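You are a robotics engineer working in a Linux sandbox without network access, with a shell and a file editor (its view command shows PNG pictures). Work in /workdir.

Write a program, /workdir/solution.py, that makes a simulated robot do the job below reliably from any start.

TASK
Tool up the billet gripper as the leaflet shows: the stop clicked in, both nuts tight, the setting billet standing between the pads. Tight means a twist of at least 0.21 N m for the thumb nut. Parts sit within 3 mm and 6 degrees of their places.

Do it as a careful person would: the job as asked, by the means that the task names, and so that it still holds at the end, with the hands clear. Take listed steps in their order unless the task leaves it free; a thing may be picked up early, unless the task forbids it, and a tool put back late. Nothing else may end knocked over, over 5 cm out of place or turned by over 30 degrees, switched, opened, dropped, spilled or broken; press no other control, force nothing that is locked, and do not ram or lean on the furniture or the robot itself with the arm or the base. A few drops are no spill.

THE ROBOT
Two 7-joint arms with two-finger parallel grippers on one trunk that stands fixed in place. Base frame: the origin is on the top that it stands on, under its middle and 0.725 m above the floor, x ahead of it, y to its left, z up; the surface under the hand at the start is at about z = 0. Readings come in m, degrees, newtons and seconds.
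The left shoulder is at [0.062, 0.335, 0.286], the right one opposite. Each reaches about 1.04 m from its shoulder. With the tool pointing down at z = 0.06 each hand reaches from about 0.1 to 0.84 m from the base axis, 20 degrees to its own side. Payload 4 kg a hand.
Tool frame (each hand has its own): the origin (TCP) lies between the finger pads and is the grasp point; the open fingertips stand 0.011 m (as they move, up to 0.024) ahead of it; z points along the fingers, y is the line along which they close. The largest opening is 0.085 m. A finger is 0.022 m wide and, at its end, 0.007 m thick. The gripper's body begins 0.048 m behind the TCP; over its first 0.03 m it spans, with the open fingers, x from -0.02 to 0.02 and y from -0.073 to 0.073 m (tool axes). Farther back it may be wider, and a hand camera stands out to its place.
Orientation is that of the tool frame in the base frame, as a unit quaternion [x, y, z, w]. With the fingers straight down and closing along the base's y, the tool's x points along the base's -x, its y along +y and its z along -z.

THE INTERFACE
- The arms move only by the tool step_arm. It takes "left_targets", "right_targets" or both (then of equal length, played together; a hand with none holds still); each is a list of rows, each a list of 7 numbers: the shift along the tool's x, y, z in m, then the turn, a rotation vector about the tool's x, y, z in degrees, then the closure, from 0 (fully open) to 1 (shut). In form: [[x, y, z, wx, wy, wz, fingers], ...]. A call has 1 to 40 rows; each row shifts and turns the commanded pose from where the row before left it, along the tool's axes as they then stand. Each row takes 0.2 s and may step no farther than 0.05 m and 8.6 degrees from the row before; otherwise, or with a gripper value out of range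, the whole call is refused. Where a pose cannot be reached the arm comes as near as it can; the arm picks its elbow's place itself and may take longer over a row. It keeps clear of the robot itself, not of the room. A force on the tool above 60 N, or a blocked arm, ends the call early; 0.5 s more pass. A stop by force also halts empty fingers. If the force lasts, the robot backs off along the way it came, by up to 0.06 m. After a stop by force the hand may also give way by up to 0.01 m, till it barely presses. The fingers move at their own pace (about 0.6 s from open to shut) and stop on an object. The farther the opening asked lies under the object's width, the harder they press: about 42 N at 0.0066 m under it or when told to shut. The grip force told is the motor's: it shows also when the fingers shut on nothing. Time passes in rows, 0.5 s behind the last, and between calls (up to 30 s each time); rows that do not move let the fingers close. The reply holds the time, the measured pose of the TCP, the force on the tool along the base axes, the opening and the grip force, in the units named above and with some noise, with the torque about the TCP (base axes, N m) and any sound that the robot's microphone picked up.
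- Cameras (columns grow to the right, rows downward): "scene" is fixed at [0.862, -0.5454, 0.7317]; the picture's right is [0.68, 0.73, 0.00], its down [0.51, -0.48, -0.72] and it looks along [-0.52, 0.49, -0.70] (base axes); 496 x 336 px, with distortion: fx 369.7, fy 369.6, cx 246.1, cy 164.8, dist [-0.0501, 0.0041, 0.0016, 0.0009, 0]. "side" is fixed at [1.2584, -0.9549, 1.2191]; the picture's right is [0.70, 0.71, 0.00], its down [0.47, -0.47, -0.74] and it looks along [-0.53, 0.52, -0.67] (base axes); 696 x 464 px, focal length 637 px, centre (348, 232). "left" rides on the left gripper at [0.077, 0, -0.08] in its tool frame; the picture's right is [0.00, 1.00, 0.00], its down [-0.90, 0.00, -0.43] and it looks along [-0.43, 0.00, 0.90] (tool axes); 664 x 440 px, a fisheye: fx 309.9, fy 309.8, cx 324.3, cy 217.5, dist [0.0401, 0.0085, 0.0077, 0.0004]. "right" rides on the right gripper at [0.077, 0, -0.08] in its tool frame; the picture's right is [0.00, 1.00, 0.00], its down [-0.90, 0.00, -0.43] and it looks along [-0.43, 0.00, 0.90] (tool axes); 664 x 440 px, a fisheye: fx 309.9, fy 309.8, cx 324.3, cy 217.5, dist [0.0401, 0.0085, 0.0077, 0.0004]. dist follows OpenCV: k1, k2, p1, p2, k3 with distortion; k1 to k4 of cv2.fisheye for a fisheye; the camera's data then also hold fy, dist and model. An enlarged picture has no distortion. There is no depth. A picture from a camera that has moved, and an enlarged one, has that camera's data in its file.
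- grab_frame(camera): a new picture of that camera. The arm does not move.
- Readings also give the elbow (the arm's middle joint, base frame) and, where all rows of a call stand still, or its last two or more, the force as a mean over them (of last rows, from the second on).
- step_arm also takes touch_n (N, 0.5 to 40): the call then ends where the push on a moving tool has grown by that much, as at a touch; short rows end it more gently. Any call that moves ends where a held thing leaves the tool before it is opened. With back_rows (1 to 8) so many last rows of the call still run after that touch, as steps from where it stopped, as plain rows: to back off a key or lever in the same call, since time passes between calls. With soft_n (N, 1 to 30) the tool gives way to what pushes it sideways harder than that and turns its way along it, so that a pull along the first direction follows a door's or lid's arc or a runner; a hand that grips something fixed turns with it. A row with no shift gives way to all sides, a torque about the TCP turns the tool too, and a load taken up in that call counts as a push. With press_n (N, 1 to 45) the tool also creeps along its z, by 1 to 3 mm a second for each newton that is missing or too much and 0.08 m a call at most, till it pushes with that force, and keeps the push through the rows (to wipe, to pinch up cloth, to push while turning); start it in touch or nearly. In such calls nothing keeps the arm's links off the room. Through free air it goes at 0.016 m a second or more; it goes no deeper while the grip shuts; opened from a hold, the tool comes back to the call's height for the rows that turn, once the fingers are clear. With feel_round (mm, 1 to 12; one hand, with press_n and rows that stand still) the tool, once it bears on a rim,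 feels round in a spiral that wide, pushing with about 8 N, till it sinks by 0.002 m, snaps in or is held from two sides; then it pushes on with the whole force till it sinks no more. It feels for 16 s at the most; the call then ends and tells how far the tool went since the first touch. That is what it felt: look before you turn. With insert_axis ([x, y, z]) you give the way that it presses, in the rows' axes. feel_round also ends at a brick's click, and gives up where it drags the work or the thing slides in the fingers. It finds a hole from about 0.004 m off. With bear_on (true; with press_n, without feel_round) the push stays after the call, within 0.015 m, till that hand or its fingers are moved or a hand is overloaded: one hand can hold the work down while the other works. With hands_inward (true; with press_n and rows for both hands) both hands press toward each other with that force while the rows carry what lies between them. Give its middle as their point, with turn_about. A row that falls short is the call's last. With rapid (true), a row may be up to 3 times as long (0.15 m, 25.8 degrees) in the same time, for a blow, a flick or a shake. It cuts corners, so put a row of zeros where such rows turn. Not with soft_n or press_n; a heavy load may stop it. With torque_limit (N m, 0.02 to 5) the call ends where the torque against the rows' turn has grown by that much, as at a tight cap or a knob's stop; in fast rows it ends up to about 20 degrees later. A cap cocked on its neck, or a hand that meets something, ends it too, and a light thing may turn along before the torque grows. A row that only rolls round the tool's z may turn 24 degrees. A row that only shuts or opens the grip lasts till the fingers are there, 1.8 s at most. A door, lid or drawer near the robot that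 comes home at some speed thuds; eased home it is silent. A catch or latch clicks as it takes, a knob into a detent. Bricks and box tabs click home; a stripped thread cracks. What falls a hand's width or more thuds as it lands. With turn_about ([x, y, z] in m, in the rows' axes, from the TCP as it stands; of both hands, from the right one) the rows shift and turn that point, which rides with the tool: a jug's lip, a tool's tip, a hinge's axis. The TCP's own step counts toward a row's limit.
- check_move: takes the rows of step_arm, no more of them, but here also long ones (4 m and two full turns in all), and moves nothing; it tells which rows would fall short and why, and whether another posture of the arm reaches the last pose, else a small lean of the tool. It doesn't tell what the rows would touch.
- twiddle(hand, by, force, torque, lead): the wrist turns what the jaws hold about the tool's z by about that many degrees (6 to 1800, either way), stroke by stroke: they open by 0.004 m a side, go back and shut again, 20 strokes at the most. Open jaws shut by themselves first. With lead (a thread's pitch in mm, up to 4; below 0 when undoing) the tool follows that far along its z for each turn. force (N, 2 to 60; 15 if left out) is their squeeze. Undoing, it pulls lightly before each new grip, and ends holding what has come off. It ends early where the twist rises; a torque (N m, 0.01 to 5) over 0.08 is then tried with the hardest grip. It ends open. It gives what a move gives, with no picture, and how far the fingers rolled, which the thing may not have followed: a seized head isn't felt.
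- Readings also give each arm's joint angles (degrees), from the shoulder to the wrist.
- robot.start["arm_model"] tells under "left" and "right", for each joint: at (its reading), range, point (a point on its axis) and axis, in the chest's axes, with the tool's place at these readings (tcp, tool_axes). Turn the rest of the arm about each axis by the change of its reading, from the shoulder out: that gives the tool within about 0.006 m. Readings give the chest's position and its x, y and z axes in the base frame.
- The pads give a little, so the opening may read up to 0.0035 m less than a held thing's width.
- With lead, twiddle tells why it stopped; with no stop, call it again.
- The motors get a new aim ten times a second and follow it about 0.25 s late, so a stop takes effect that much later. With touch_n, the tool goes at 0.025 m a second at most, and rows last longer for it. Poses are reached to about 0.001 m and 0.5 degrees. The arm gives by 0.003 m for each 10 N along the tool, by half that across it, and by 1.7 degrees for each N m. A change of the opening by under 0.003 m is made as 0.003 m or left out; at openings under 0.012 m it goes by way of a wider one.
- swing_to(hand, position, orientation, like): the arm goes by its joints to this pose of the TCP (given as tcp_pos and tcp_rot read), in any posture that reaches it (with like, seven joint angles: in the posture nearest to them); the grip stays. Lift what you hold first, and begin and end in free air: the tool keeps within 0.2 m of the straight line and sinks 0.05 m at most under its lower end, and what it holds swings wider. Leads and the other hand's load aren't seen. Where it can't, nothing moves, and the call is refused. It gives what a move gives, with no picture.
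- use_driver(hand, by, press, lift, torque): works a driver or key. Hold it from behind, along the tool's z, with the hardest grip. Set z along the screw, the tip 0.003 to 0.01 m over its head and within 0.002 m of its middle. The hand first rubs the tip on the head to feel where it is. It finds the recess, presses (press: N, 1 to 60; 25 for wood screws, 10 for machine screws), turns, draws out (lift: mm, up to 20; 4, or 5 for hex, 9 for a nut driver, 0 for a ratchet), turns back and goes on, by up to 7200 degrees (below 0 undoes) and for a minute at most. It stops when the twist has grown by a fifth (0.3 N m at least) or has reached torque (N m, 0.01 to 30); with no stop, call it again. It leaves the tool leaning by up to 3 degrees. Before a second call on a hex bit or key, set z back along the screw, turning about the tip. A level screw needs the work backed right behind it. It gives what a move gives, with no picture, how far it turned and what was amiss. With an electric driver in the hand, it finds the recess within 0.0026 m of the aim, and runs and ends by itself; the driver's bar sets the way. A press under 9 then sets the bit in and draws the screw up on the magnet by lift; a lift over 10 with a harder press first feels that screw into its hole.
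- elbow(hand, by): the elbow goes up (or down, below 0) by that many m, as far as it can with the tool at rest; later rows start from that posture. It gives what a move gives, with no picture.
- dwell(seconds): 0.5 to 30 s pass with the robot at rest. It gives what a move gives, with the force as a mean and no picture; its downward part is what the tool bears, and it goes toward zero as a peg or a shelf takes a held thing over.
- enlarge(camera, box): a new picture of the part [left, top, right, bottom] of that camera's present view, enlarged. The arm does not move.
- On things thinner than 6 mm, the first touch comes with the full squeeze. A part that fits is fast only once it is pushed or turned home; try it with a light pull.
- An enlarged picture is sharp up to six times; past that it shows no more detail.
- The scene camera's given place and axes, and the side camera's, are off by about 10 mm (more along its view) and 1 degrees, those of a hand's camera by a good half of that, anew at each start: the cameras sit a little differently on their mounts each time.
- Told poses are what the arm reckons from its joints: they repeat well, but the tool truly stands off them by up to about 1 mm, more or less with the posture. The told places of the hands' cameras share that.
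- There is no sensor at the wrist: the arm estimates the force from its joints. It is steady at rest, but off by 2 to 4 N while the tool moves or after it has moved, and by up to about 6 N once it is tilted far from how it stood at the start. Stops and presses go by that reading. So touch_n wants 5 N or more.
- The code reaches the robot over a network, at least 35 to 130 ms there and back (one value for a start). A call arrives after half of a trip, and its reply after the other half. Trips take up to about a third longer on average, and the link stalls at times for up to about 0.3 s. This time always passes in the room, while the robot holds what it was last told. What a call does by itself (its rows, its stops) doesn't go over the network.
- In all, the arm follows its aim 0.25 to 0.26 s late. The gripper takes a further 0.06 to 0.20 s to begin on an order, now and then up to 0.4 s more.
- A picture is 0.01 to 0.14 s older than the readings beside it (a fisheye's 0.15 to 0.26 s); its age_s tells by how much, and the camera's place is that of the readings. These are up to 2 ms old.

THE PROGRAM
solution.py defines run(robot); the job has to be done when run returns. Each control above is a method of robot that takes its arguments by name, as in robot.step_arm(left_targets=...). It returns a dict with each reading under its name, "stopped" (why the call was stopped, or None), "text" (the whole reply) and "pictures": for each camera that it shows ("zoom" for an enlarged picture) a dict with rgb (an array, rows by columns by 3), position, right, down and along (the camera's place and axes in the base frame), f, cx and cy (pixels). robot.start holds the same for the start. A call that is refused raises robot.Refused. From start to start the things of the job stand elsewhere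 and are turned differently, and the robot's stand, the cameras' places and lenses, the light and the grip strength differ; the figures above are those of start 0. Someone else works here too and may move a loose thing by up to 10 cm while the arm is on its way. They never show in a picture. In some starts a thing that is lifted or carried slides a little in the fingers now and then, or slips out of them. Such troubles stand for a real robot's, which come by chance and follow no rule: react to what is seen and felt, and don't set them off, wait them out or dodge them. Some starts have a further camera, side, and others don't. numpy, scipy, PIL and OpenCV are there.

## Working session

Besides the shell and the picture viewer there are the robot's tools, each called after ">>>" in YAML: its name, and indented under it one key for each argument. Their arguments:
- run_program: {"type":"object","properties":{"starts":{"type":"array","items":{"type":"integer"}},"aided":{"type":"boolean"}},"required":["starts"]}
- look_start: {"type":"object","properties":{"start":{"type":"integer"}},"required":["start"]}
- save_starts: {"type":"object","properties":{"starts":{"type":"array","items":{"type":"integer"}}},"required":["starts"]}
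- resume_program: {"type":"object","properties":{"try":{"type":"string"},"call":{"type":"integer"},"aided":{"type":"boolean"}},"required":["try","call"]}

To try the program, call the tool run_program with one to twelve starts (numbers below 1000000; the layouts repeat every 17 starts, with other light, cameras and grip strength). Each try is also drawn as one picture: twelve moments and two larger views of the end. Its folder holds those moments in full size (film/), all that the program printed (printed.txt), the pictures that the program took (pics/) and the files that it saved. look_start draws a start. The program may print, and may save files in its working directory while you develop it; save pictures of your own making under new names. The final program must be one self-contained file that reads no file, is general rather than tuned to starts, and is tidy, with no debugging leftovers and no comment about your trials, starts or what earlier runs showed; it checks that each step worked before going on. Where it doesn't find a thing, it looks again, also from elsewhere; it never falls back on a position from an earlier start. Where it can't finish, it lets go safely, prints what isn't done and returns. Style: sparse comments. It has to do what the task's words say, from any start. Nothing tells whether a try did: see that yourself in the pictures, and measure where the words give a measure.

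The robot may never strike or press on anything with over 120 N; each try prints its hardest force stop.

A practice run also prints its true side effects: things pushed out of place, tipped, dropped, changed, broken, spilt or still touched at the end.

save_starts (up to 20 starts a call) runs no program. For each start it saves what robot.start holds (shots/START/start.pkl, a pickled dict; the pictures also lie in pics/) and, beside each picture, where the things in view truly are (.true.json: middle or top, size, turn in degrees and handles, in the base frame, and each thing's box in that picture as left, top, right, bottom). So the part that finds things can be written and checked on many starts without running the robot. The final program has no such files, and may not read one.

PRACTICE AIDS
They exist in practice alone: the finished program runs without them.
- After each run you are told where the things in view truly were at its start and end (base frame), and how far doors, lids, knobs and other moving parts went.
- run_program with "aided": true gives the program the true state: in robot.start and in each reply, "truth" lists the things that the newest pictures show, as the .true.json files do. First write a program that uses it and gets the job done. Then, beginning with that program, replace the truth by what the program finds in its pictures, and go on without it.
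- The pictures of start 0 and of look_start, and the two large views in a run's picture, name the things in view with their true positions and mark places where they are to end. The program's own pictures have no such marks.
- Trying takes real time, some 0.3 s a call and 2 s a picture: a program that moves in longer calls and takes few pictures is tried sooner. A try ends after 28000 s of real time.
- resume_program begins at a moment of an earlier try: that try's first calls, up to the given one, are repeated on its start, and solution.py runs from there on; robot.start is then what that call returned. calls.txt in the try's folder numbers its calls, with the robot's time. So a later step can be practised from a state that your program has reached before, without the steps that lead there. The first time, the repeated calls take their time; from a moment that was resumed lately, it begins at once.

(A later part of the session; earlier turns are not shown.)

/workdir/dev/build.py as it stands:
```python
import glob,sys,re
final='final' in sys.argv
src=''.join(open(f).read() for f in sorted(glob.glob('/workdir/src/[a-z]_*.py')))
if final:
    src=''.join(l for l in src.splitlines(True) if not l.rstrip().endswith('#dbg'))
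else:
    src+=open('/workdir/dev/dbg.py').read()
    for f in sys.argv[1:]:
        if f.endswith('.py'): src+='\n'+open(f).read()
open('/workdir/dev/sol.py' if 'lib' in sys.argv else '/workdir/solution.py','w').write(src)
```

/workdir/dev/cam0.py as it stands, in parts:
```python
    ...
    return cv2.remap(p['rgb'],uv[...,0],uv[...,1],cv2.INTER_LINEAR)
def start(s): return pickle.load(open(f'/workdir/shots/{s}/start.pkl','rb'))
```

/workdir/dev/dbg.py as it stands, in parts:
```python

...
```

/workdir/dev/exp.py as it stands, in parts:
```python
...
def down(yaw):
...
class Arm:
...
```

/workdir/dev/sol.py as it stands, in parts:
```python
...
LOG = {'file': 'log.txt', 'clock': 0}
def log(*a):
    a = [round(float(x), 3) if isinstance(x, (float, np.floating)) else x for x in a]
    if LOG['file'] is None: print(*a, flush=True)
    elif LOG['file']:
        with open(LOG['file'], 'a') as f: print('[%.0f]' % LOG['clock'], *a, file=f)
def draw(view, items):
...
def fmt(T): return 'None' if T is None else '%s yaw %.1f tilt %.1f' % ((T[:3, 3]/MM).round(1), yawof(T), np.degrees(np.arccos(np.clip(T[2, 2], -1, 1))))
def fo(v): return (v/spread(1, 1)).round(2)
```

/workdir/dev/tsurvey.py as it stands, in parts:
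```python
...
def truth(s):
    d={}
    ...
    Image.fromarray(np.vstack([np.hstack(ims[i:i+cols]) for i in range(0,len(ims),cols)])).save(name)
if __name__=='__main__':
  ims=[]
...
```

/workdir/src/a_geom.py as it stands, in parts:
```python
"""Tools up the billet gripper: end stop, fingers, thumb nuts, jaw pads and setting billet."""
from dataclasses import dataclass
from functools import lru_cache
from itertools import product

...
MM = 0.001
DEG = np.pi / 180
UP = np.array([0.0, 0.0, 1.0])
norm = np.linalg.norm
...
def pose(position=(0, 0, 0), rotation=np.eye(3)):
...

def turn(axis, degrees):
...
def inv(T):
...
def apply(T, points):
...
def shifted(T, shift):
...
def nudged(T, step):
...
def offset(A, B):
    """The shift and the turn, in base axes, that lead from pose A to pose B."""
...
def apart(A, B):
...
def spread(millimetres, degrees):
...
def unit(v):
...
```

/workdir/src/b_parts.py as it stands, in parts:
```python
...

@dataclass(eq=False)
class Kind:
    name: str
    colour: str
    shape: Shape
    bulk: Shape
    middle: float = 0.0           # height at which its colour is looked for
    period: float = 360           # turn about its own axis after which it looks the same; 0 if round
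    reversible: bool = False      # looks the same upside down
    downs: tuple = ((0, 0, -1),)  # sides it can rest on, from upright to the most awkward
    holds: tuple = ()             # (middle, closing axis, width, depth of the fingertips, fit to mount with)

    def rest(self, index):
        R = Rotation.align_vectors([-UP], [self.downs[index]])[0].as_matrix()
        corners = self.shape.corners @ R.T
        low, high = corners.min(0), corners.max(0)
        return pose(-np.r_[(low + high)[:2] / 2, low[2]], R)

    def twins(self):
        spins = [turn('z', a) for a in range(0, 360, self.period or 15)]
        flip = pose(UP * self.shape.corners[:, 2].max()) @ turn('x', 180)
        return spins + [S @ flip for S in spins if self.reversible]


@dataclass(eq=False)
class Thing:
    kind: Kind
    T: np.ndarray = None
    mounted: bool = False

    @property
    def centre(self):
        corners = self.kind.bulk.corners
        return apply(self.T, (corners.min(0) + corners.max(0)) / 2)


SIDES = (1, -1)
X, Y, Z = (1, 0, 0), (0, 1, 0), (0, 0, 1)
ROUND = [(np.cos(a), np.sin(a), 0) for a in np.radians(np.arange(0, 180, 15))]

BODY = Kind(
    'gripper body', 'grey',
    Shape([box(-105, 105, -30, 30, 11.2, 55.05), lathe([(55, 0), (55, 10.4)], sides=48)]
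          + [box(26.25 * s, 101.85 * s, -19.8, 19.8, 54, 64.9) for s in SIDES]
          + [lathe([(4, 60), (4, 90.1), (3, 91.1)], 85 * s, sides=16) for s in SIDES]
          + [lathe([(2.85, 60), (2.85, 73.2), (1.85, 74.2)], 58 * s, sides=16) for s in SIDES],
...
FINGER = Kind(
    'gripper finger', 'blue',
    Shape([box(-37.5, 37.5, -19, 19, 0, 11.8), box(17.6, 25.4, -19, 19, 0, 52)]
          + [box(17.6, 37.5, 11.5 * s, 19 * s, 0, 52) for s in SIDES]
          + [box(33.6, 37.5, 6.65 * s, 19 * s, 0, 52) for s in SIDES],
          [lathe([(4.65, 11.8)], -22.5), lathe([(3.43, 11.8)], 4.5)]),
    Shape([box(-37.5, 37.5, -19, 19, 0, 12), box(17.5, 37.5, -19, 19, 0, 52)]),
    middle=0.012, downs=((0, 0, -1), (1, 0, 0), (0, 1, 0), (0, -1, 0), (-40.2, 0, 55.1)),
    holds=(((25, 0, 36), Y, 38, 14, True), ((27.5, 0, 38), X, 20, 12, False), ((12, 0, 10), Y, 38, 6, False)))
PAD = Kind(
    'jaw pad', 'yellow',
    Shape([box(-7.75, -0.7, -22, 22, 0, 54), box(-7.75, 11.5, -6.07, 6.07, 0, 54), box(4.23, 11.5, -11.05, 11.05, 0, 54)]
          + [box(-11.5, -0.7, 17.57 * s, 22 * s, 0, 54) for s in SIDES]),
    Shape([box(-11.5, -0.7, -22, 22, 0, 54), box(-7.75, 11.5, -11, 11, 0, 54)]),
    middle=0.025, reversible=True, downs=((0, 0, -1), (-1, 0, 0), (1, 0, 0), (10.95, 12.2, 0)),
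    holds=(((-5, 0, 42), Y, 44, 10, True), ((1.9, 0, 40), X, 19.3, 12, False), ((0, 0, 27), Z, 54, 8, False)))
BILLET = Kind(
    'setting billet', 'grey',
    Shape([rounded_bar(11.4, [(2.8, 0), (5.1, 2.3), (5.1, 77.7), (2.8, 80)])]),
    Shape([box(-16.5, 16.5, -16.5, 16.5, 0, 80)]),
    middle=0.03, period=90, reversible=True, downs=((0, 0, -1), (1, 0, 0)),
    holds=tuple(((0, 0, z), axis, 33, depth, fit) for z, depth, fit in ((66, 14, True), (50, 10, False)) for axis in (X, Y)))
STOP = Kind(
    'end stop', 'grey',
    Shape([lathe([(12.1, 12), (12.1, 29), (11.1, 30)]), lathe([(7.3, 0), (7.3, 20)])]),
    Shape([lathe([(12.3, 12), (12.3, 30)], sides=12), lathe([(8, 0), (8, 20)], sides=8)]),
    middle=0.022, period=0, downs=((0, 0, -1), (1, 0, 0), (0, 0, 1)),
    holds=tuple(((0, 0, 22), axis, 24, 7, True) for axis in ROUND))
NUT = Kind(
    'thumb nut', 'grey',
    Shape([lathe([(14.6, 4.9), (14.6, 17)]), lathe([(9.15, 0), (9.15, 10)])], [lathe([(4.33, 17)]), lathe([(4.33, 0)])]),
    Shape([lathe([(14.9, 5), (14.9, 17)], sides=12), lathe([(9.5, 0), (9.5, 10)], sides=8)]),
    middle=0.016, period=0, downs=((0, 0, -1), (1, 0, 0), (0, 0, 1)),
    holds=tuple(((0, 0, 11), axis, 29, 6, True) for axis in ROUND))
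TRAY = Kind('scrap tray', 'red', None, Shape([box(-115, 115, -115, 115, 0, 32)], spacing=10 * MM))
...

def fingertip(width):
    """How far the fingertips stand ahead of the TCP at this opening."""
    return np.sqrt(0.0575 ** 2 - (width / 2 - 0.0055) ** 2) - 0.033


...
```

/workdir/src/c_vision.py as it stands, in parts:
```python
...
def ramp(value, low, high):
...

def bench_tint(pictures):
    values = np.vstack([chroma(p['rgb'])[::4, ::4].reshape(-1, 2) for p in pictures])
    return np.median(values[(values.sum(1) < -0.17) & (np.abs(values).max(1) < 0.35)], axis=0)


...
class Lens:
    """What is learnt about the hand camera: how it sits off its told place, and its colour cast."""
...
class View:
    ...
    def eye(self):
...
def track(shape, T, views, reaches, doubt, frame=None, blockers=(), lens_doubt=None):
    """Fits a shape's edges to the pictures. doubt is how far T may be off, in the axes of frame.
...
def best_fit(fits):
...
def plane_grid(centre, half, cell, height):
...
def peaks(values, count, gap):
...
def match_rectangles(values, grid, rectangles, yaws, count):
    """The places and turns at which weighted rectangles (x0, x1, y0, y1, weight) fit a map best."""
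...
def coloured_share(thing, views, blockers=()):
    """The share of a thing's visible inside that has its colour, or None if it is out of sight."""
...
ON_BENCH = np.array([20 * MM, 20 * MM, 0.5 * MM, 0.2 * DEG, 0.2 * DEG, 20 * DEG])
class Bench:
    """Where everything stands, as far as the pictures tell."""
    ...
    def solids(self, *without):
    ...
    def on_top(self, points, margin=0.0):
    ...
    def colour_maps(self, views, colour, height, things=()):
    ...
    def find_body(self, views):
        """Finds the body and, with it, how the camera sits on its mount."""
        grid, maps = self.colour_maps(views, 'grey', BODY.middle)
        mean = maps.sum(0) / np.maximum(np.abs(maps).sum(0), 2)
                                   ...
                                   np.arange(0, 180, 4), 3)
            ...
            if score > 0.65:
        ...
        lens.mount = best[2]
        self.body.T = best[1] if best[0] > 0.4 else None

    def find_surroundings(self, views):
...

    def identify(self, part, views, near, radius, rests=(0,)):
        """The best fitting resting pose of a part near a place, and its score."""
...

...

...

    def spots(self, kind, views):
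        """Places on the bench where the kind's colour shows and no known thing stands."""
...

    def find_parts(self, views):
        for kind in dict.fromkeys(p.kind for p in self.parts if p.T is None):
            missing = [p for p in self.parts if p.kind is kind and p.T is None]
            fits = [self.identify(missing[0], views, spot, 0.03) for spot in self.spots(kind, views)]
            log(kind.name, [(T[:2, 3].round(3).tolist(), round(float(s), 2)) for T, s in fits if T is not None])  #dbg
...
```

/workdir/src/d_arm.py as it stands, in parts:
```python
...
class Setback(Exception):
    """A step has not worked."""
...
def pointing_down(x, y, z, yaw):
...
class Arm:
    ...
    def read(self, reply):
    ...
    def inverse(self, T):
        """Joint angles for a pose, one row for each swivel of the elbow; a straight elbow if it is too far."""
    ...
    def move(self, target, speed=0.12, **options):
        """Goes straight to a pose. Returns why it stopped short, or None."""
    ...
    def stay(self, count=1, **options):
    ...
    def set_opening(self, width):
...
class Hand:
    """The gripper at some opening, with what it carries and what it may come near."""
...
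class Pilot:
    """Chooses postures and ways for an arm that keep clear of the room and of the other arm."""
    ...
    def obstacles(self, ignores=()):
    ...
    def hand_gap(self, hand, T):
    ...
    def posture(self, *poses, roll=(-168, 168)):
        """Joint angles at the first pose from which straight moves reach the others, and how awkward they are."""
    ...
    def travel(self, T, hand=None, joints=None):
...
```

```bash
cd /workdir && python - <<'E'
s=open('src/b_parts.py').read()
s=s.replace("ROUND = [(np.cos(a), np.sin(a), 0) for a in np.radians(np.arange(0, 180, 15))]\n","")
s=s.replace("holds=tuple(((0, 0, z), axis, 33, depth, fit) for z, depth, fit in ((66, 14, True), (50, 10, False)) for axis in (X, Y)))","holds=(((0, 0, 70), Y, 33, 9, True), ((0, 0, 48), Y, 33, 10, False)))")
s=s.replace("holds=tuple(((0, 0, 22), axis, 24, 7, True) for axis in ROUND))","holds=(((0, 0, 22), Y, 24, 7, True),))")
s=s.replace("holds=tuple(((0, 0, 11), axis, 29, 6, True) for axis in ROUND))","holds=(((0, 0, 11), Y, 29, 6, True),))")
s=s.replace("    downs: tuple = ((0, 0, -1),)  # sides it can rest on, from upright to the most awkward\n","    downs: tuple = ()             # (side it can rest on, regrips from there to upright), upright first\n")
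s=s.replace("[self.downs[index]]","[self.downs[index][0]]")
s=s.replace("X, Y, Z = (1, 0, 0), (0, 1, 0), (0, 0, 1)\n","X, Y, Z = (1, 0, 0), (0, 1, 0), (0, 0, 1)\nUPRIGHT = ((0, 0, -1), 0)\n")
s=s.replace("downs=((0, 0, -1), (1, 0, 0), (0, 1, 0), (0, -1, 0), (-40.2, 0, 55.1))","downs=(UPRIGHT, (X, 1), (Y, 1), ((0, -1, 0), 1), ((-40.2, 0, 55.1), 2))")
s=s.replace("downs=((0, 0, -1), (-1, 0, 0), (1, 0, 0), (10.95, 12.2, 0))","downs=(UPRIGHT, ((-1, 0, 0), 1), (X, 1), ((10.95, 12.2, 0), 2))")
s=s.replace("downs=((0, 0, -1), (1, 0, 0), (0, 0, 1))","downs=(UPRIGHT, (X, 1), (Z, 2))").replace("downs=((0, 0, -1), (1, 0, 0))","downs=(UPRIGHT, (X, 1))")
s=s.replace("""    def twins(self):""","""    def regrips(self, T):
        return min(self.downs, key=lambda down: T[2, :3] @ unit(np.array(down[0])))[1]

    def twins(self):""")
s=s.replace("""def fingertip(width):""",'''@dataclass(eq=False)
class Seat:
    """Where a part belongs on the body, how far above that it meets its guide, and the parts that guide it."""
    kind: Kind
    place: np.ndarray
    entry: float
    guides: tuple = ()
    proud: float = 0.0    # how far above its place it stands until it is pressed or screwed home
    part: Thing = None
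    done: bool = False

    def target(self, body):
        T = body.T @ self.place
        shifts = [offset(T, guide.part.T @ inv(guide.place) @ self.place) for guide in self.guides]
        return nudged(T, np.mean(shifts, axis=0)) if shifts else T


def leaflet_order():
    def place(side, x, z, yaw=0):
        return turn('z', side) @ pose((x * MM, 0, z * MM)) @ turn('z', yaw)

    fingers = [Seat(FINGER, place(side, 62.5, 65, 180), 26 * MM) for side in (0, 180)]
    nuts = [Seat(NUT, place(side, 85, 77), 14 * MM, proud=9 * MM) for side in (0, 180)]
    pads = [Seat(PAD, place(side, 25.15, 77), 40 * MM, (finger,)) for side, finger in zip((0, 180), fingers)]
    return [Seat(STOP, place(0, 0, 43), 12 * MM, proud=3 * MM), *fingers, *nuts, *pads,
            Seat(BILLET, place(0, 0, 73), 58 * MM, tuple(pads))]


def fingertip(width):''')
open('src/b_parts.py','w').write(s)
E
cat > src/e_grips.py <<'E'


# ---------------------------------------------------------------- choosing grips

PLAY = 12 * MM    # by how much the jaws open beyond a part


@dataclass(eq=False)
class Grip:
    tool: np.ndarray    # in the part's frame
    width: float
    slack: float        # how far the fingertips may stay short of that
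    mounts: bool
    cost: float


@dataclass(eq=False)
class Approach:
    """A swing to hover, from where the tool goes straight to its pose at a part."""
    part: np.ndarray
    tool: np.ndarray
    hover: np.ndarray
    joints: np.ndarray
    grip: Grip
    cost: float


@lru_cache(maxsize=None)
def grips_for(kind):
    grips = []
    for (middle, axis, width, depth, fit), roll, lean in product(kind.holds, (0, 180), range(0, 360, 15)):
        y, z = np.array(axis), np.array(X) if axis == Z else -UP
        tool = pose(np.array(middle) * MM, np.c_[np.cross(y, z), y, z]) @ turn('y', lean) @ turn('z', roll)
        tool = tool @ pose(UP * (depth * MM - fingertip(width * MM)))
        free = all(shape.gap(T, kind.bulk, np.eye(4)) > 2 * MM for shape, T in Hand(width * MM + PLAY).solids(tool))
        if free and (roll == 0 or kind.period == 360):
            grips.append(Grip(tool, width * MM, (depth + 5) * MM, fit and lean == 0, 0.0 if fit else 1.0))
    return grips


def lean_of(tool):
    return np.arccos(np.clip(-tool[2, 2], -1, 1)) / DEG


def cheapest(approaches):
    return min((a for a in approaches if a), key=lambda a: a.cost, default=None)


class Planner:
    """Finds a grip with which a part can be mounted, or else set down so that it then can be."""

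    def __init__(self, pilot, part, seat):
        self.pilot, self.bench, self.part, self.kind, self.seat = pilot, pilot.bench, part, part.kind, seat
        self.at_seat = lru_cache(maxsize=None)(lambda grip: self.mounting(grip, inv(grip.tool)))

    def mounting(self, grip, held):
        target, options = self.seat.target(self.bench.body), []
        empty, loaded = Hand(grip.width + PLAY, None, (self.part,)), Hand(grip.width, (self.kind.bulk, held), (self.part,))
        for part, side in product([target @ twin for twin in self.kind.twins() if twin[2, 2] > 0], SIDES):
            tool = part @ inv(held)
            hover = shifted(tool, UP * (self.seat.entry + 0.04) + side * 0.05 * tool[:3, 1])
            joints, cost = self.pilot.posture(hover, tool, roll=(-130, 30) if self.kind is NUT else (-168, 168))
            if joints is not None:
                low, high = self.pilot.hand_gap(empty, tool), self.pilot.hand_gap(loaded, hover)
                cost += 3 * ramp(high, 0.03, 0.005) + 3 * ramp(low, 0.003, 0) + abs(joints[6]) / 150
                if low > -MM and high > 5 * MM:
                    options.append(Approach(part, tool, hover, joints, grip, cost))
        return cheapest(options)

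    @staticmethod
    def above_bench(grip, *parts):
        """The grip, drawn back until the fingertips clear the bench at these poses of the part."""
        tools = [part @ grip.tool for part in parts]
        if any(lean_of(tool) > 62 or abs(tool[2, 1]) > 0.1 for tool in tools):
            return None
        back = max(0, *((Pilot.height(Hand(grip.width), tool) - 2.5 * MM) / tool[2, 2] for tool in tools))
        if back > grip.slack:
            return None
        return replace(grip, tool=grip.tool @ pose(-UP * back), slack=grip.slack - back, cost=grip.cost + 100 * back) if back else grip

    def on_bench(self, part, grip):
        tool, gap = part @ grip.tool, np.inf
        hand = Hand(grip.width + PLAY, (self.kind.bulk, inv(grip.tool)), (self.part,))
        if self.pilot.posture(tool)[0] is None:
            return None
        for back in np.arange(-0.002, 0.19, 0.02):
            hover = tool @ pose(-UP * back)
            gap, room = min(gap, self.pilot.hand_gap(replace(hand, load=None), hover)), self.pilot.hand_gap(hand, hover)
            if gap < 1.5 * MM or back > 0 and room < -2 * MM:
                return None
            if back > 0.07 and room > 0.02:
                break
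        joints, cost = self.pilot.posture(hover, tool)
        cost += grip.cost + (lean_of(tool) / 35) ** 2 + 4 * ramp(gap, 0.012, 0) ** 2
        return None if joints is None else Approach(part, tool, hover, joints, grip, cost)

    def picks(self, T, mounting):
        found = []
        for twin, grip in product(self.kind.twins(), grips_for(self.kind)):
            if grip.mounts or not mounting:
                fitted = self.above_bench(grip, T @ twin)
                pick = fitted and self.on_bench(T @ twin, fitted)
                if pick and (not mounting or self.at_seat(grip)):
                    pick.cost += abs(pick.joints[6]) / 200 + (self.at_seat(grip).cost if mounting else 0)
                    pick.cost += 3 * sum(np.all(np.less(apart(pick.tool, bad), (0.02, 25))) for bad in self.part.failed)
                    found.append(pick)
        return sorted(found, key=lambda pick: pick.cost)

    @cached_property
    def free_spots(self):
        grid = plane_grid((0.4, 0), 0.5, 0.02, 0.01)
        room = np.min([shape.distance(apply(inv(T), grid.reshape(-1, 3))) for shape, T in self.pilot.obstacles((self.part,))], axis=0)
        reach = norm((grid - self.pilot.arm.base)[..., :2], axis=2)
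        merit = np.minimum(room.reshape(reach.shape), 0.1) - 0.3 * np.maximum(np.abs(reach - 0.5) - 0.08, 0)
        merit -= 0.05 * norm(grid - self.part.centre, axis=2) + ~self.bench.on_top(grid, 0.09)
        return [grid[row, column] * [1, 1, 0] for _, row, column in peaks(merit, 3, 4)]

    def put_downs(self, grip, regrips):
        rests = [self.kind.rest(i) for i, down in enumerate(self.kind.downs) if down[1] == regrips]
        for spot, rest in product(self.free_spots, rests):
            fitted = self.above_bench(grip, rest)
            puts = [self.on_bench(pose(spot) @ turn('z', yaw) @ rest, fitted) for yaw in range(0, 360, 30) if fitted]
            yield from sorted((put for put in puts if put), key=lambda put: put.cost + abs(put.joints[6]) / 200)

    def plan(self, T, detour=True):
        """The pick, and the put-down that has to follow it or None. None if there is no way."""
        regrips = self.kind.regrips(T)
        direct = cheapest(self.picks(T, True)) if regrips == 0 else None
        if direct:
            return direct, None
        for goal in [regrips - 1] * (regrips > 0) + [regrips] * detour:
            for pick in self.picks(T, False):
                for put in islice(self.put_downs(pick.grip, goal), 8):
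                    fitted = self.on_bench(pick.part, put.grip)
                    if fitted and self.plan(put.part, False):
                        return fitted, put
        return None
E
cat > src/f_job.py <<'E'


# ---------------------------------------------------------------- the job

SURVEY = ((0.2, 0.12, 0), (0.56, -0.1, 270), (0.27, -0.1, 270), (0.2, 0.12, 180), (0.27, -0.1, 90), (0.56, -0.1, 90))
FURTHER = ((0.62, -0.2, 0), (0.42, -0.25, 300), (0.42, 0.05, 30), (0.3, 0.2, 270), (0.4, -0.2, 180), (0.6, -0.1, 160))
CLOSE_UP = [150, 35, 500, 385]
FINE = (4, 2.5, 1.5, 1, 0.6, 0.4)
IN_JAWS = np.array([2 * MM, 0.5 * MM, 0.3 * MM, 0.2 * DEG, 2 * DEG, 0.3 * DEG])
IN_SEAT = np.array([MM, MM, 0.3 * MM, 0.1 * DEG, 0.1 * DEG, 2 * DEG])
PROBES = np.array([(0, 0), (0, 0), (0.6, 0), (-0.6, 0), (0, 0.6), (0, -0.6), (1.2, 0), (-1.2, 0), (1.9, 0), (-1.9, 0)]) * MM
PITCH = 1.25


class Job:
    def __init__(self, robot):
        self.robot, self.bench, self.seats = robot, Bench(), leaflet_order()
        self.arm, self.idle = Arm(robot, 'right'), Arm(robot, 'left')
        self.pilot = Pilot(self.arm, self.idle, self.bench)
        self.lens = Lens(np.eye(4), bench_tint([robot.start['pictures']['right']]))
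        self.load = self.grip = self.held = None

    def look(self, close=False):
        self.arm.rest()
        if close:
            picture = self.robot.enlarge(camera='right', box=CLOSE_UP)['pictures']['zoom']
        else:
            picture = self.robot.grab_frame(camera='right')['pictures']['right']
        log_view(self, picture)  #dbg
        return View(picture, self.lens, self.arm.T, self.arm.width)

    def look_from(self, poses, close=False):
        for T in poses:
            try:
                self.pilot.travel(T)
            except Setback as setback:
                log('no view', setback)  #dbg
                continue
            yield self.look(close)

    def lookouts(self, point, distance):
        """Up to four free poses from which the hand camera sees a point from different sides."""
        poses = []
        for yaw in (0, 90, 180, 270):
            for back, inward, more in product((0, 0.06, 0.12), (0, 0.15, 0.3, -0.4), (10, 35, -15)):
                x, y, _ = point + inward * (self.arm.base - point)
                T = pointing_down(x, y, point[2] + distance + back, yaw + more)
                joints = self.pilot.posture(T)[0]
                if joints is not None and self.pilot.hand_gap(Hand(self.arm.width), T) > 0.025:
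                    poses.append((joints[6] * -np.sign(self.arm.joints[6]), T))
                    break
        return [T for _, T in sorted(poses, key=lambda entry: entry[0])]

    def park_idle_arm(self, x, y, z, yaw):
        T = pointing_down(x, y, z, yaw)
        self.idle.swing(T, self.idle.inverse(T)[0])

    def survey(self):
        for arm, height in ((self.idle, 0.38), (self.arm, 0.35)):
            arm.move(shifted(arm.T, UP * max(0, height - arm.T[2, 3])))
        self.park_idle_arm(0.45, 0.27, 0.42, 20)
        views = []
        for x, y, yaw in SURVEY + FURTHER:
            T = pointing_down(x, y, 0.33, yaw)
            self.arm.swing(T, self.arm.inverse(T)[0])
            views.append(self.look())
            if len(views) >= len(SURVEY) and self.bench.find_body(views):
                break
        else:
            raise Setback('the gripper body was not found')
        self.bench.find_surroundings(views)
        if self.bench.wall and self.bench.wall[0] == 0:
            self.park_idle_arm(0.33, 0.6, 0.45, 60)
        body = self.bench.body
        close_ups = list(self.look_from(self.lookouts(body.centre, 0.15), close=True))
        body.T, score = track(BODY.shape, body.T, views + close_ups, FINE, ON_BENCH / 4, lens_doubt=spread(2, 0.3))
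        log('calibrated', fmt(body.T), score, fo(offset(np.eye(4), self.lens.mount)))  #dbg
        self.bench.find_parts(views)
        further = self.look_from(pointing_down(x, y, 0.33, yaw) for x, y, yaw in FURTHER)
        while self.bench.missing() and (view := next(further, None)):
            views.append(view)
            self.bench.find_parts(views, fallen=len(views) > len(SURVEY) + 3)

    def search(self, near, seat):
        """Looks for the parts that are not where they were, first round a place and then everywhere."""
        self.arm.set_opening(0.085)
        poses = self.lookouts(near * [1, 1, 0], 0.19) + [pointing_down(x, y, 0.33, yaw) for x, y, yaw in SURVEY + FURTHER]
        views = []
        for view in self.look_from(poses):
            views.append(view)
            if len(views) >= 3:
                self.bench.forget_moved(views)
                self.bench.find_parts(views, fallen=True)
                if not self.bench.missing():
                    return

    def carrying(self):
        return Hand(self.grip.width, (self.load.kind.bulk, self.held), (self.load,))

    def holds_load(self):
        return self.load is not None and -7 * MM < self.arm.width - self.grip.width < 3 * MM

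    def check_load(self):
        if not self.holds_load():
            raise Setback(f'the {self.load.kind.name} is not in the jaws')
        self.load.T = self.arm.T @ self.held

    def confirm(self, part, pick):
        """Looks at a part from the hover. True if it stands as the pick expects."""
        wide, close = self.look(), self.look(close=True)
        doubt = ON_BENCH * [1, 1, 0.3, 0.3, 0.3, 1 if part.kind.period or abs(pick.part[2, 2]) < 0.9 else 1e-3]
        part.T, score = track(part.kind.shape, pick.part, [close], FINE, doubt, blockers=self.bench.solids(part))
        log('confirm', part.kind.name, fmt(part.T), score, fo(offset(pick.part, part.T)))  #dbg
        if score < 0.4:
            part.T = None
        self.bench.forget_moved([wide])
        return part.T is not None and np.all(np.less(apart(part.T, pick.part), (5 * MM, 8)))

    def pick_up(self, part, pick):
        arm, tool = self.arm, part.T @ pick.grip.tool
        if arm.move(tool @ pose(-UP * 0.05)) or arm.move(tool, 0.025, touch_n=8) or apart(arm.T, tool)[0] > 2.5 * MM:
            part.failed.append(tool)
            raise Setback(f'the hand did not get down to the {part.kind.name}')
        log('at part', fo(offset(tool, arm.T)))  #dbg
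        self.load, self.grip = part, pick.grip
        self.held = shifted(inv(pick.grip.tool), (inv(arm.T) @ tool)[:3, 3] * [1, 0, 1])
        arm.set_opening(0)
        arm.stay(2)
        if not self.holds_load():
            part.failed.append(tool)
        self.check_load()
        arm.move(shifted(arm.T, (pick.hover - pick.tool)[:3, 3]), 0.08)
        self.check_load()

    def measure_load(self, view):
        """Finds how the part sits in the jaws, also if it has slid or turned in them."""
        kind, tool = self.load.kind, self.arm.T
        pads = tool @ pose(UP * (fingertip(self.grip.width) - 0.01))
        doubt = IN_JAWS * [1, 1, 1, 1, 1, 1 if kind.period else 1e-3]
        T, score = track(kind.shape, tool @ self.held, [view], FINE, doubt, pads)
        slides = [pads @ pose((x * MM, 0, z * MM)) @ turn('y', lean) @ inv(pads) @ tool @ self.held
                  for (x, z), lean in product(((0, 0), (0, 6), (0, -6), (6, 0), (-6, 0)), (0, 10, -10))]
        slid, better = best_fit(track(kind.shape, guess, [view], FINE, doubt * [2, 1, 15, 1, 4, 1], pads)
                                for guess in (slides if score < 0.6 else slides[:1]))
        log('load', kind.name, score, fo(offset(self.held, inv(tool) @ T)), better, fo(offset(self.held, inv(tool) @ slid)))  #dbg
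        if better > score + 0.05:
            T, score = slid, better
        if score < 0.3:
            raise Setback(f'the {kind.name} cannot be made out in the jaws')
        self.held, self.load.T = inv(tool) @ T, T

    def release(self):
        self.arm.set_opening(self.grip.width + PLAY)
        self.load = None

    def withdraw(self, distance):
        self.arm.move(self.arm.T @ pose(-UP * distance), 0.08)

    def put_down(self, put):
        self.pilot.travel(put.hover, self.carrying(), put.joints)
        self.check_load()
        self.measure_load(self.look(close=True))
        tool = put.part @ inv(self.held)
        self.arm.move(tool @ pose(-UP * 0.02))
        self.arm.move(shifted(tool, UP * 5 * MM), 0.025, touch_n=6)
        self.arm.move(shifted(self.arm.T, -UP * 6.5 * MM), 0.006, touch_n=5)
        self.check_load()
        self.release()
        self.withdraw(apart(put.tool, put.hover)[0])

    def fetch(self, seat):
        """Gets a part for the seat into the jaws, in a grip that it can be mounted with."""
        for _ in range(8):
            loose = [p for p in self.bench.parts if p.kind is seat.kind and not p.mounted and p.T is not None]
            plans = [(part, *plan) for part in loose if (plan := Planner(self.pilot, part, seat).plan(part.T))]
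            if not plans:
                raise Setback(f'no {seat.kind.name} can be ' + ('gripped' if loose else 'found'))
            part, pick, put = min(plans, key=lambda plan: plan[1].cost + 10 * (plan[2] is not None))
            log('pick', part.kind.name, fmt(pick.tool), pick.cost, pick.joints.round(), 'put', put and fmt(put.tool))  #dbg
            self.arm.set_opening(pick.grip.width + PLAY)
            self.pilot.travel(pick.hover, joints=pick.joints)
            missing = len(self.bench.missing())
            in_place = self.confirm(part, pick)
            if len(self.bench.missing()) > missing:
                self.search(pick.part[:3, 3], seat)
            elif in_place:
                self.pick_up(part, pick)
                if put is None:
                    return
                self.put_down(put)
        raise Setback(f'no good grip on the {seat.kind.name} was reached')

    def measure_body(self, view, seats):
        """Finds the body, and the parts in these seats, as the arm's present posture shows them."""
        body = self.bench.body
        T, score = track(BODY.shape, body.T, [view], FINE[1:], spread(0.5, 0.02), blockers=self.bench.solids(body))
        log('body seen', score, fo(offset(body.T, T)))  #dbg
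        if score > 0.3:
            change = T @ inv(body.T)
            for thing in [body] + [p for p in self.bench.parts if p.mounted]:
                thing.T = change @ thing.T
        scores = []
        for part in (seat.part for seat in seats):
            doubt = IN_SEAT * ([1] if part.kind.period else [0.2, 0.2, 10, 1, 1, 1e-3])
            T, score = track(part.kind.shape, part.T, [view], FINE, doubt, blockers=self.bench.solids(part))
            log('  mounted', part.kind.name, score, fo(offset(part.T, T)), fmt(inv(body.T) @ T))  #dbg
            scores.append(score)
            if score > 0.3:
                part.T = T
        return min(scores, default=1) > 0.3

    def bring_load(self, point, speed, **options):
        stopped = self.arm.move(shifted(self.arm.T, point - self.load.T[:3, 3]), speed, **options)
        self.check_load()
        log('  brought', (self.load.T[:3, 3] - point) / MM, stopped)  #dbg
        return stopped

    def insert(self, seat):
        """Lines the held part up with its seat and lowers it in, feeling round if it lands on the rim."""
        part, arm = self.load, self.arm
        mounting = Planner(self.pilot, part, seat).mounting(self.grip, self.held)
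        if mounting is None:
            raise Setback(f'the seat of the {seat.kind.name} cannot be reached')
        twin = inv(seat.target(self.bench.body)) @ mounting.part
        self.pilot.travel(mounting.hover, self.carrying(), mounting.joints)
        self.check_load()
        view = self.look(close=True)
        self.measure_load(view)
        self.measure_body(view, seat.guides)
        target = seat.target(self.bench.body) @ twin
        for attempt, probe in enumerate(PROBES):
            if np.any(np.greater(apart(inv(self.held), self.grip.tool), (0.012, 5 if seat.kind is NUT else 20))):
                raise Setback(f'the {seat.kind.name} has slid too far in the jaws')
            goal = target[:3, 3] + np.r_[arm.T[:2, :2] @ probe, 0]
            if attempt == 0 or apart(part.T, target)[1] > 0.8:
                arm.move(shifted(target, UP * (seat.entry + (0.02 if attempt else 0.036))) @ inv(self.held), 0.06)
                self.check_load()
            for _ in range(3):
                self.bring_load(goal + UP * (seat.entry + 10 * MM), 0.03)
                self.bring_load(goal + UP * (seat.entry + 2.5 * MM), 0.012)
                if norm((part.T[:3, 3] - goal)[:2]) < 0.3 * MM:
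                    break
            for force in (6, 10):
                self.bring_load(part.T[:3, 3] * [1, 1, 0] + UP * (goal[2] - 1.5 * MM), 0.008, touch_n=force)
                if not seat.proud + MM < part.T[2, 3] - goal[2] < seat.entry - 3 * MM:
                    break
            self.measure_load(self.look(close=True))
            log('inserted', attempt, fo(offset(target, part.T)))  #dbg
            if part.T[2, 3] - goal[2] < seat.proud + 2 * MM:
                seat.part, part.mounted, part.T = part, True, part.T @ inv(twin)
                self.release()
                return
            self.bring_load(part.T[:3, 3] * [1, 1, 0] + UP * (goal[2] + seat.entry + 15 * MM), 0.03)
            self.measure_load(self.look(close=True))
        raise Setback(f'the {seat.kind.name} does not go into its seat')

    def inspect(self, seat):
        """Rises from a mounted part and returns how far it stands above its place."""
        self.arm.move(shifted(self.arm.T, UP * (seat.place[2, 3] + seat.kind.bulk.corners[:, 2].max() + 0.075 - self.arm.T[2, 3])), 0.08)
        seen = self.measure_body(self.look(close=True), [seat])
        error = offset(self.bench.body.T @ seat.place, seat.part.T)
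        log('inspect', seat.kind.name, seen, fo(error))  #dbg
        if not seen or norm(error[:2]) > 3 * MM or norm(error[3:]) > 6 * DEG:
            raise Setback(f'the {seat.kind.name} is not seen in its place')
        return error[2]

    def centre_over(self, seat, height, **options):
        x, y, z = seat.target(self.bench.body)[:3, 3]
        yaw = np.arctan2(-self.arm.T[0, 1], self.arm.T[1, 1]) / DEG
        return self.arm.move(pointing_down(x, y, z + height, yaw), 0.04, **options)

    def click_in(self, seat):
        arm = self.arm
        top = STOP.bulk.corners[:, 2].max() + fingertip(0)
        for force in (28, 40):
            if 'snap' not in arm.heard:
                self.centre_over(seat, top + 12 * MM)
                arm.set_opening(0)
                arm.move(shifted(arm.T, -UP * 14 * MM), 0.01, touch_n=6)
                arm.stay(10, press_n=force)
                self.withdraw(0.025)
                arm.set_opening(0.04)
        if self.inspect(seat) > (2 if 'snap' in arm.heard else 0.6) * MM:
            raise Setback('the end stop has not clicked in')

    def twist(self, degrees, torque):
        """Turns the nut. Returns how far the jaws rolled, and whether the torque was reached."""
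        reply = self.arm.read(self.robot.twiddle(hand='right', by=degrees, lead=PITCH, torque=torque))
        return reply['fingers rolled'], 'torque' in (reply['stopped'] or '')

    def tighten(self, seat):
        nut, width = seat.part, NUT.holds[0][2] * MM
        height = nut.T[2, 3] - seat.target(self.bench.body)[2, 3]
        self.arm.set_opening(width + PLAY)
        for _ in range(6):
            self.centre_over(seat, fingertip(width) + max(6.5 * MM, height + 3 * MM))
            rolled, snug = self.twist(720, 0.2)
            height = max(0.0, height - rolled / 360 * PITCH * MM)
            if snug:
                break
        nut.T = shifted(seat.target(self.bench.body), UP * height)
        for torque in (0.25, 0.3, 0.35):
            self.twist(20, torque)
        if self.inspect(seat) > 1.2 * MM or not snug:
            raise Setback('the thumb nut is not tight')

    def mount(self, seat):
        if seat.part is None:
            self.fetch(seat)
            self.arm.heard = ''
            self.insert(seat)
        if seat.kind is STOP:
            self.click_in(seat)
        elif seat.kind is NUT:
            self.tighten(seat)
        elif self.inspect(seat) > 2.5 * MM:
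            raise Setback(f'the {seat.kind.name} is not right down')
        seat.done = True

    def recover(self, seat):
        """Empties the hand safely and gets it into free air."""
        arm, load = self.arm, self.load
        arm.rest()
        if self.holds_load():
            self.rise(self.carrying())
            put = next(Planner(self.pilot, load, seat).put_downs(replace(self.grip, tool=inv(self.held)), 0), None)
            if put is None:
                raise Setback(f'there is no place to put the {load.kind.name} down')
            self.put_down(put)
        else:
            if load:
                self.release()
                load.T = None
            self.rise(Hand(arm.width))

    def rise(self, hand):
        for distance in np.arange(0, 0.16, 0.02):
            T = self.arm.T @ pose(-UP * distance)
            if min(self.pilot.hand_gap(hand, T), self.pilot.height(hand, T) - 0.04) > 0.025:
                break
        if distance:
            self.withdraw(distance)

    def work(self):
        if self.bench.body.T is None:  #dbg
          self.survey()
        for seat in self.seats:
            if seat.done: continue  #dbg
            for tries_left in reversed(range(5)):
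                log_state(self, seat)  #dbg
                try:
                    self.mount(seat)
                    break
                except Setback as setback:
                    log('SETBACK', setback)  #dbg
                    if LOG.get('strict'): raise  #dbg
                    near = self.arm.T[:3, 3]
                    self.recover(seat)
                    if not tries_left:
                        raise
                    if self.bench.missing():
                        self.search(near, seat)


def run(robot):
    robot = watched(robot)  #dbg
    job = Job(robot)
    restore(job)  #dbg
    try:
        job.work()
    except Setback as setback:
        print(f'Stopped: {setback}. Not done:', ', '.join(seat.kind.name for seat in job.seats if not seat.done))
    else:
        print('The gripper is tooled up.')
E
python - <<'E'
s=open('/workdir/src/a_geom.py').read()
s=s.replace("from dataclasses import dataclass\nfrom functools import lru_cache\nfrom itertools import product","from dataclasses import dataclass, field, replace\nfrom functools import cached_property, lru_cache\nfrom itertools import islice, product")
open('/workdir/src/a_geom.py','w').write(s)
s=open('/workdir/src/b_parts.py').read()
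s=s.replace("    mounted: bool = False\n","    mounted: bool = False\n    failed: list = field(default_factory=list)    # tool poses at which it could not be gripped\n")
open('/workdir/src/b_parts.py','w').write(s)
s=open('/workdir/src/c_vision.py').read()
s=s.replace("        self.body.T = best[1] if best[0] > 0.4 else None\n","        self.body.T = best[1] if best[0] > 0.45 else None\n        return self.body.T is not None\n")
s=s.replace("""    def find_parts(self, views):
        for kind in dict.fromkeys(p.kind for p in self.parts if p.T is None):
            missing = [p for p in self.parts if p.kind is kind and p.T is None]
            fits = [self.identify(missing[0], views, spot, 0.03) for spot in self.spots(kind, views)]""",
"""    def missing(self):
        return [part for part in self.parts if part.T is None]

    def forget_moved(self, views):
        for part in self.parts:
            if part.T is not None and not part.mounted:
                share = coloured_share(part, [v for v in views if norm(v.eye - part.centre) < 0.35], self.solids(part))
                if share is not None and share < 0.2:
                    log('gone', part.kind.name, fmt(part.T), share)  #dbg
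                    part.T = None

    def find_parts(self, views, fallen=False):
        for kind in dict.fromkeys(p.kind for p in self.missing()):
            missing = [p for p in self.missing() if p.kind is kind]
            rests = range(len(kind.downs) if fallen else 1)
            fits = [self.identify(missing[0], views, spot, 0.03, rests) for spot in self.spots(kind, views)]""")
s=s.replace("near, radius, rests=(0,)):","near, radius, rests):")
open('/workdir/src/c_vision.py','w').write(s)
E
cat >> dev/dbg.py <<'E'
LOG.update(calls=0, views=0)
def log_reply(arm, rep):
    LOG['clock'] = rep['clock']
    extra = [l for l in rep['text'].split('\n') if not l.startswith(('clock', 'left_', 'right_', 'chest', 'right joints', 'left joints'))]
    s = arm.side
    if LOG['file']:
        with open('moves.txt', 'a') as f:
            print(LOG['calls'], rep['clock'], LOG.get('last'), s[0], fmt(arm.T), 'F', rep[s+'_wrist_force'], 'Mz', rep[s+'_ft_torque'][2], 'w', rep[s+'_gripper_width'], rep[s+'_gripper_force'], arm.joints.round(), extra, file=f)
    if extra and LOG['calls'] and not all('changed by as much' in l for l in extra): log('   reply', LOG.get('last'), extra)
def state_of(job):
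    b = job.bench
    return dict(T=[t.T for t in [b.body, b.leaflet, b.tray] + b.parts], mounted=[p.mounted for p in b.parts], low=b.low, high=b.high, wall=b.wall,
                mount=job.lens.mount, tint=job.lens.tint, seats=[(s.part and b.parts.index(s.part), s.done) for s in job.seats],
                load=job.load and b.parts.index(job.load), held=job.held, grip=job.grip and dict(vars(job.grip)))
def set_state(job, d):
    b = job.bench
    for t, T in zip([b.body, b.leaflet, b.tray] + b.parts, d['T']): t.T = T
    for p, m in zip(b.parts, d['mounted']): p.mounted = m
    b.low, b.high, b.wall, job.lens.mount, job.lens.tint = d['low'], d['high'], d['wall'], d['mount'], d['tint']
    for s, (i, done) in zip(job.seats, d['seats']): s.part, s.done = None if i is None else b.parts[i], done
    job.load, job.held, job.grip = None if d['load'] is None else b.parts[d['load']], d['held'], d['grip'] and Grip(**d['grip'])
def log_view(job, picture):
    LOG['views'] += 1
    with open('views.pkl', 'ab') as f:
        pickle.dump(dict(n=LOG['views'], call=LOG['calls'], clock=LOG['clock'], picture={k: v for k, v in picture.items() if k != 'rgb'}, T=job.arm.T, joints=job.arm.joints, idle=job.idle.joints, width=job.arm.width, state=state_of(job)), f)
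def log_state(job, seat):
    log('=== STEP', seat.kind.name, 'call', LOG['calls'], 'view', LOG['views'])
    with open('states.pkl', 'ab') as f: pickle.dump((LOG['calls'], state_of(job)), f)
def restore(job):
    if 'state' in LOG: set_state(job, pickle.loads(LOG['state']))
class watched:
    def __init__(self, robot): self._r = robot
    def __getattr__(self, name):
        v = getattr(self._r, name)
        if name in ('start', 'Refused'): return v
        def call(**k):
            LOG['calls'] += 1
            LOG['last'] = name + ''.join(' %s=%s' % (a, b) for a, b in k.items() if isinstance(b, (int, float)))
            return v(**k)
        return call
E
sed -i "s/print('\[%.0f\]' % LOG\['clock'\], \*a, file=f)/print('[%.0f c%d v%d]' % (LOG['clock'], LOG['calls'], LOG['views']), *a, file=f)/" dev/dbg.py
cat > dev/tplan.py <<'E'
"""Planner and route check on all layouts, with true places and no robot."""
from tsurvey import *
import sol
def layout(s):
    st=pickle.load(open(f'/workdir/shots/{s}/start.pkl','rb'))
    class R: start=st
    job=Job(R);b=job.bench
    cache=f'/workdir/shots/{s}/body.npy'
    if not os.path.exists(cache):
        p=st['pictures'];V=[View(p[a.side],Lens(np.eye(4),bench_tint([p[a.side]])),a.T,a.width) for a in (job.arm,job.idle)]
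        grid,maps=b.colour_maps(V,'grey',.05);mean=maps.sum(0)/np.maximum(np.abs(maps).sum(0),1)
        long=s in(2,4,12)
        mean[(np.abs(grid[...,1]+.068)>.06) if not long else (np.abs(grid[...,0]-.21)>.09)]=-1
        g=match_rectangles(mean,grid,[(-0.135,0.135,-0.065,0.065,-0.6),(-0.105,0.105,-0.033,0.033,1)],[90*long],1)[0]
        np.save(cache,g)
    b.body.T=np.load(cache)
    if s not in(2,4,12): b.body.T[:2,3]=round(b.body.T[0,3]/.05)*.05,-.068;b.low,b.high,b.wall=np.array([-.1,-.38]),np.array([1.12,.44]),(1,.44)
    else: b.body.T[:2,3]={2:(.232,.05),4:(.182,0),12:(.232,.1)}[s];w=b.body.T[0,3]+.51;b.low,b.high,b.wall=np.array([w-.82,-.62]),np.array([w,.62]),(0,w)
    for t in truth(s):
        T=pose([*t['centre'][:2],0])@turn('z',t['yaw']+180*(t['name']=='gripper finger'))
        if t['name']=='leaflet' and norm(T[:2,3]-b.body.T[:2,3])<.45: b.leaflet.T=T
        if 'tray' in t['name']: b.tray.T=T
        for p in b.missing():
            if p.kind.name==t['name']: p.T=T;break
    def put(arm,T,q): arm.T,arm.joints=T,q
    T=pointing_down(.45,.27,.42,20) if b.wall[0] else pointing_down(.33,.6,.45,60)
    put(job.idle,T,job.idle.inverse(T)[0])
    T=pointing_down(.56,-.1,.33,90);put(job.arm,T,job.arm.inverse(T)[0])
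    job.time=0
    def swing(T,q): job.time+=1.25+np.abs(q-job.arm.joints).max()/20;job.n+=1;put(job.arm,T,q)
    job.arm.swing=swing;job.n=0
    return job
def dry(job,seat):
    b=job.bench;o=''
    for _ in range(5):
        plans=[(p,*pl) for p in b.parts if p.kind is seat.kind and not p.mounted and (pl:=Planner(job.pilot,p,seat).plan(p.T))]
        if not plans: raise Setback(o+' noplan')
        part,pick,put=min(plans,key=lambda pl:pl[1].cost+10*(pl[2] is not None))
        job.arm.width=pick.grip.width+PLAY;job.n=0
        job.pilot.travel(pick.hover,joints=pick.joints)
        o+='%.0fmm'%(job.pilot.hand_gap(Hand(job.arm.width,None,(part,)),pick.tool)/MM)+('/%.0f>%.0f'%(lean_of(pick.tool),lean_of(put.tool)) if put else '')+'+'*(job.n-1)
        job.load,job.grip,job.held=part,pick.grip,inv(pick.grip.tool);job.n=0
        to=put or Planner(job.pilot,part,seat).mounting(job.grip,job.held)
        job.pilot.travel(to.hover,job.carrying(),to.joints);o+='^'*(job.n-1)+' ';part.T=to.part
        if not put: break
    part.T=seat.target(b.body);part.mounted=True;seat.part=part
    T=to.tool.copy();T[2,3]=seat.place[2,3]+seat.kind.bulk.corners[:,2].max()+.075
    q=job.arm.inverse(T);job.arm.T,job.arm.joints=T,q[np.abs(q-to.joints).sum(1).argmin()]
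    return o
if __name__=='__main__':
  LOG['file']=''
  for s in map(int,sys.argv[1:]):
    job=layout(s);t=time.time();o=[]
    L=job.lookouts(job.bench.body.centre,.15)
    for T in L: job.pilot.travel(T)
    for seat in job.seats:
        try: o.append(seat.kind.name.split()[1][:3]+' '+dry(job,seat))
        except Setback as e: o.append('FAIL %s %s'%(seat.kind.name,e));break
    print(s,job.bench.body.T[:2,3],len(L),'| '.join(o),'swing %.0fs cpu %.0fs'%(job.time,time.time()-t),flush=True)
E
python dev/build.py lib && cd dev && (python tplan.py 0 1 2 3 4 5 6 7 8 > /tmp/a.txt 2>&1 & python tplan.py 9 10 11 12 13 14 15 16 > /tmp/b.txt 2>&1; wait; cat /tmp/a.txt /tmp/b.txt)
```

```text
0 [ 0.4  -0.07] 4 sto 44mm/15>15+^ 52mm^ | fin 15mm++^ | FAIL gripper finger  noplan swing 66s cpu 4s
1 [ 0.4  -0.07] 4 sto 22mm/15>15+^ 16mm^ | fin 78mm | fin 55mm/15>15+ 44mm^ | nut 19mm+ | nut 18mm+ | pad 33mm+^ | pad 7mm/0>0^ 26mm^ | bil 28mm/15>15 63mm  swing 182s cpu 11s
2 [0.23 0.05] 4 sto 12mm | fin 49mm | fin 24mm/0>0+^ 53mm^ | nut 42mm | nut 15mm/15>15+^ 45mm | pad 11mm+^ | pad 8mm+^ | bil 55mm/15>15 75mm^  swing 159s cpu 10s
3 [ 0.5  -0.07] 4 sto 50mm/15>15+ 45mm^ | fin 14mm | fin 70mm/15>15+^ 33mm | nut 10mm | nut 3mm/15>15+^^ 41mm^ | pad 19mm+ | pad 15mm+^ | bil 50mm^  swing 131s cpu 12s
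4 [0.18 0.  ] 4 sto 47mm | fin 30mm+^ | fin 14mm^ | nut 22mm++^^ | nut 16mm/15>15+^^ 36mm^^ | pad 11mm/15>15+^^ 30mm++^ | pad 7mm/0>0 35mm^ | bil 63mm/15>15 26mm^^  swing 188s cpu 15s
5 [ 0.5  -0.07] 4 sto 39mm^ | fin 51mm+^ | fin 55mm/30>30^^ 43mm | nut 15mm+ | nut 5mm/15>15+^ 36mm^^ | pad 8mm+^ | pad 21mm+^ | bil 73mm+  swing 164s cpu 11s
6 [ 0.5  -0.07] 4 sto 15mm/15>15+ 51mm^ | fin 14mm+^ | fin 10mm | nut 18mm+ | nut 41mm+^ | pad 44mm+ | pad 15mm+^ | bil 54mm/15>15++^ 58mm  swing 142s cpu 10s
7 [ 0.5  -0.07] 4 sto 47mm/15>15 54mm | fin 20mm+^ | fin 16mm+ | nut 15mm+ | nut 18mm+^ | pad 29mm+^ | pad 5mm^ | bil 64mm/15>15+^ 53mm  swing 136s cpu 10s
8 [ 0.5  -0.07] 4 sto 20mm+^ | fin 46mm+^ | fin 17mm+^ | nut 59mm+ | nut 9mm+^ | pad 52mm+^ | pad 7mm/15>15+ 59mm | bil 64mm/15>15 58mm  swing 137s cpu 7s
9 [ 0.5  -0.07] 4 sto 33mm^ | fin 59mm | fin 7mm | nut 15mm+ | nut 41mm+^ | pad 37mm+^ | pad 10mm+^ | bil 66mm/15>15++^ 58mm  swing 138s cpu 7s
10 [ 0.5  -0.07] 4 sto 41mm^ | fin 40mm | fin 32mm+ | nut 33mm+^ | nut 17mm+^ | pad 10mm | pad 4mm+^ | bil 51mm/15>15^ 58mm  swing 99s cpu 8s
11 [ 0.5  -0.07] 4 sto 44mm/15>15+ 57mm | fin 51mm+ | fin 16mm+^ | nut 14mm+^ | nut 16mm/15>15 46mm^ | pad 23mm^ | pad 32mm+^ | bil 68mm/30>30^ 52mm  swing 151s cpu 14s
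12 [0.23 0.1 ] 4 sto 14mm+^ | fin 10mm+ | fin 20mm^ | nut 44mm/15>15+ 50mm^ | nut 13mm/15>15+ 23mm^ | pad 18mm+^ | pad 7mm/0>0^^ 40mm^ | bil 5mm  swing 175s cpu 18s
13 [ 0.4  -0.07] 4 sto 14mm^ | fin 8mm+^ | fin 25mm+^ | nut 14mm | nut 20mm/15>15+ 48mm++ | pad 26mm+^ | pad 8mm+^ | bil 74mm^  swing 111s cpu 10s
14 [ 0.4  -0.07] 4 sto 23mm^ | fin 38mm^ | fin 4mm+^ | nut 26mm+ | nut 29mm+ | pad 7mm+^ | pad 14mm/15>15+^ 38mm^ | bil 56mm  swing 133s cpu 6s
15 [ 0.4  -0.07] 4 sto 15mm^ | fin 8mm+^ | fin 18mm/15>15+^^ 31mm+^ | nut 13mm+^ | nut 57mm+^ | pad 38mm+^ | pad 4mm^ | bil 60mm/15>15+ 63mm  swing 174s cpu 10s
16 [ 0.5  -0.07] 4 sto 44mm/15>15 60mm | fin 6mm^ | fin 44mm^ | nut 33mm+ | nut 8mm/15>15+ 49mm | pad 3mm+^ | pad 29mm/0>0 51mm | bil 55mm/15>15+^ 58mm  swing 154s cpu 15s
```

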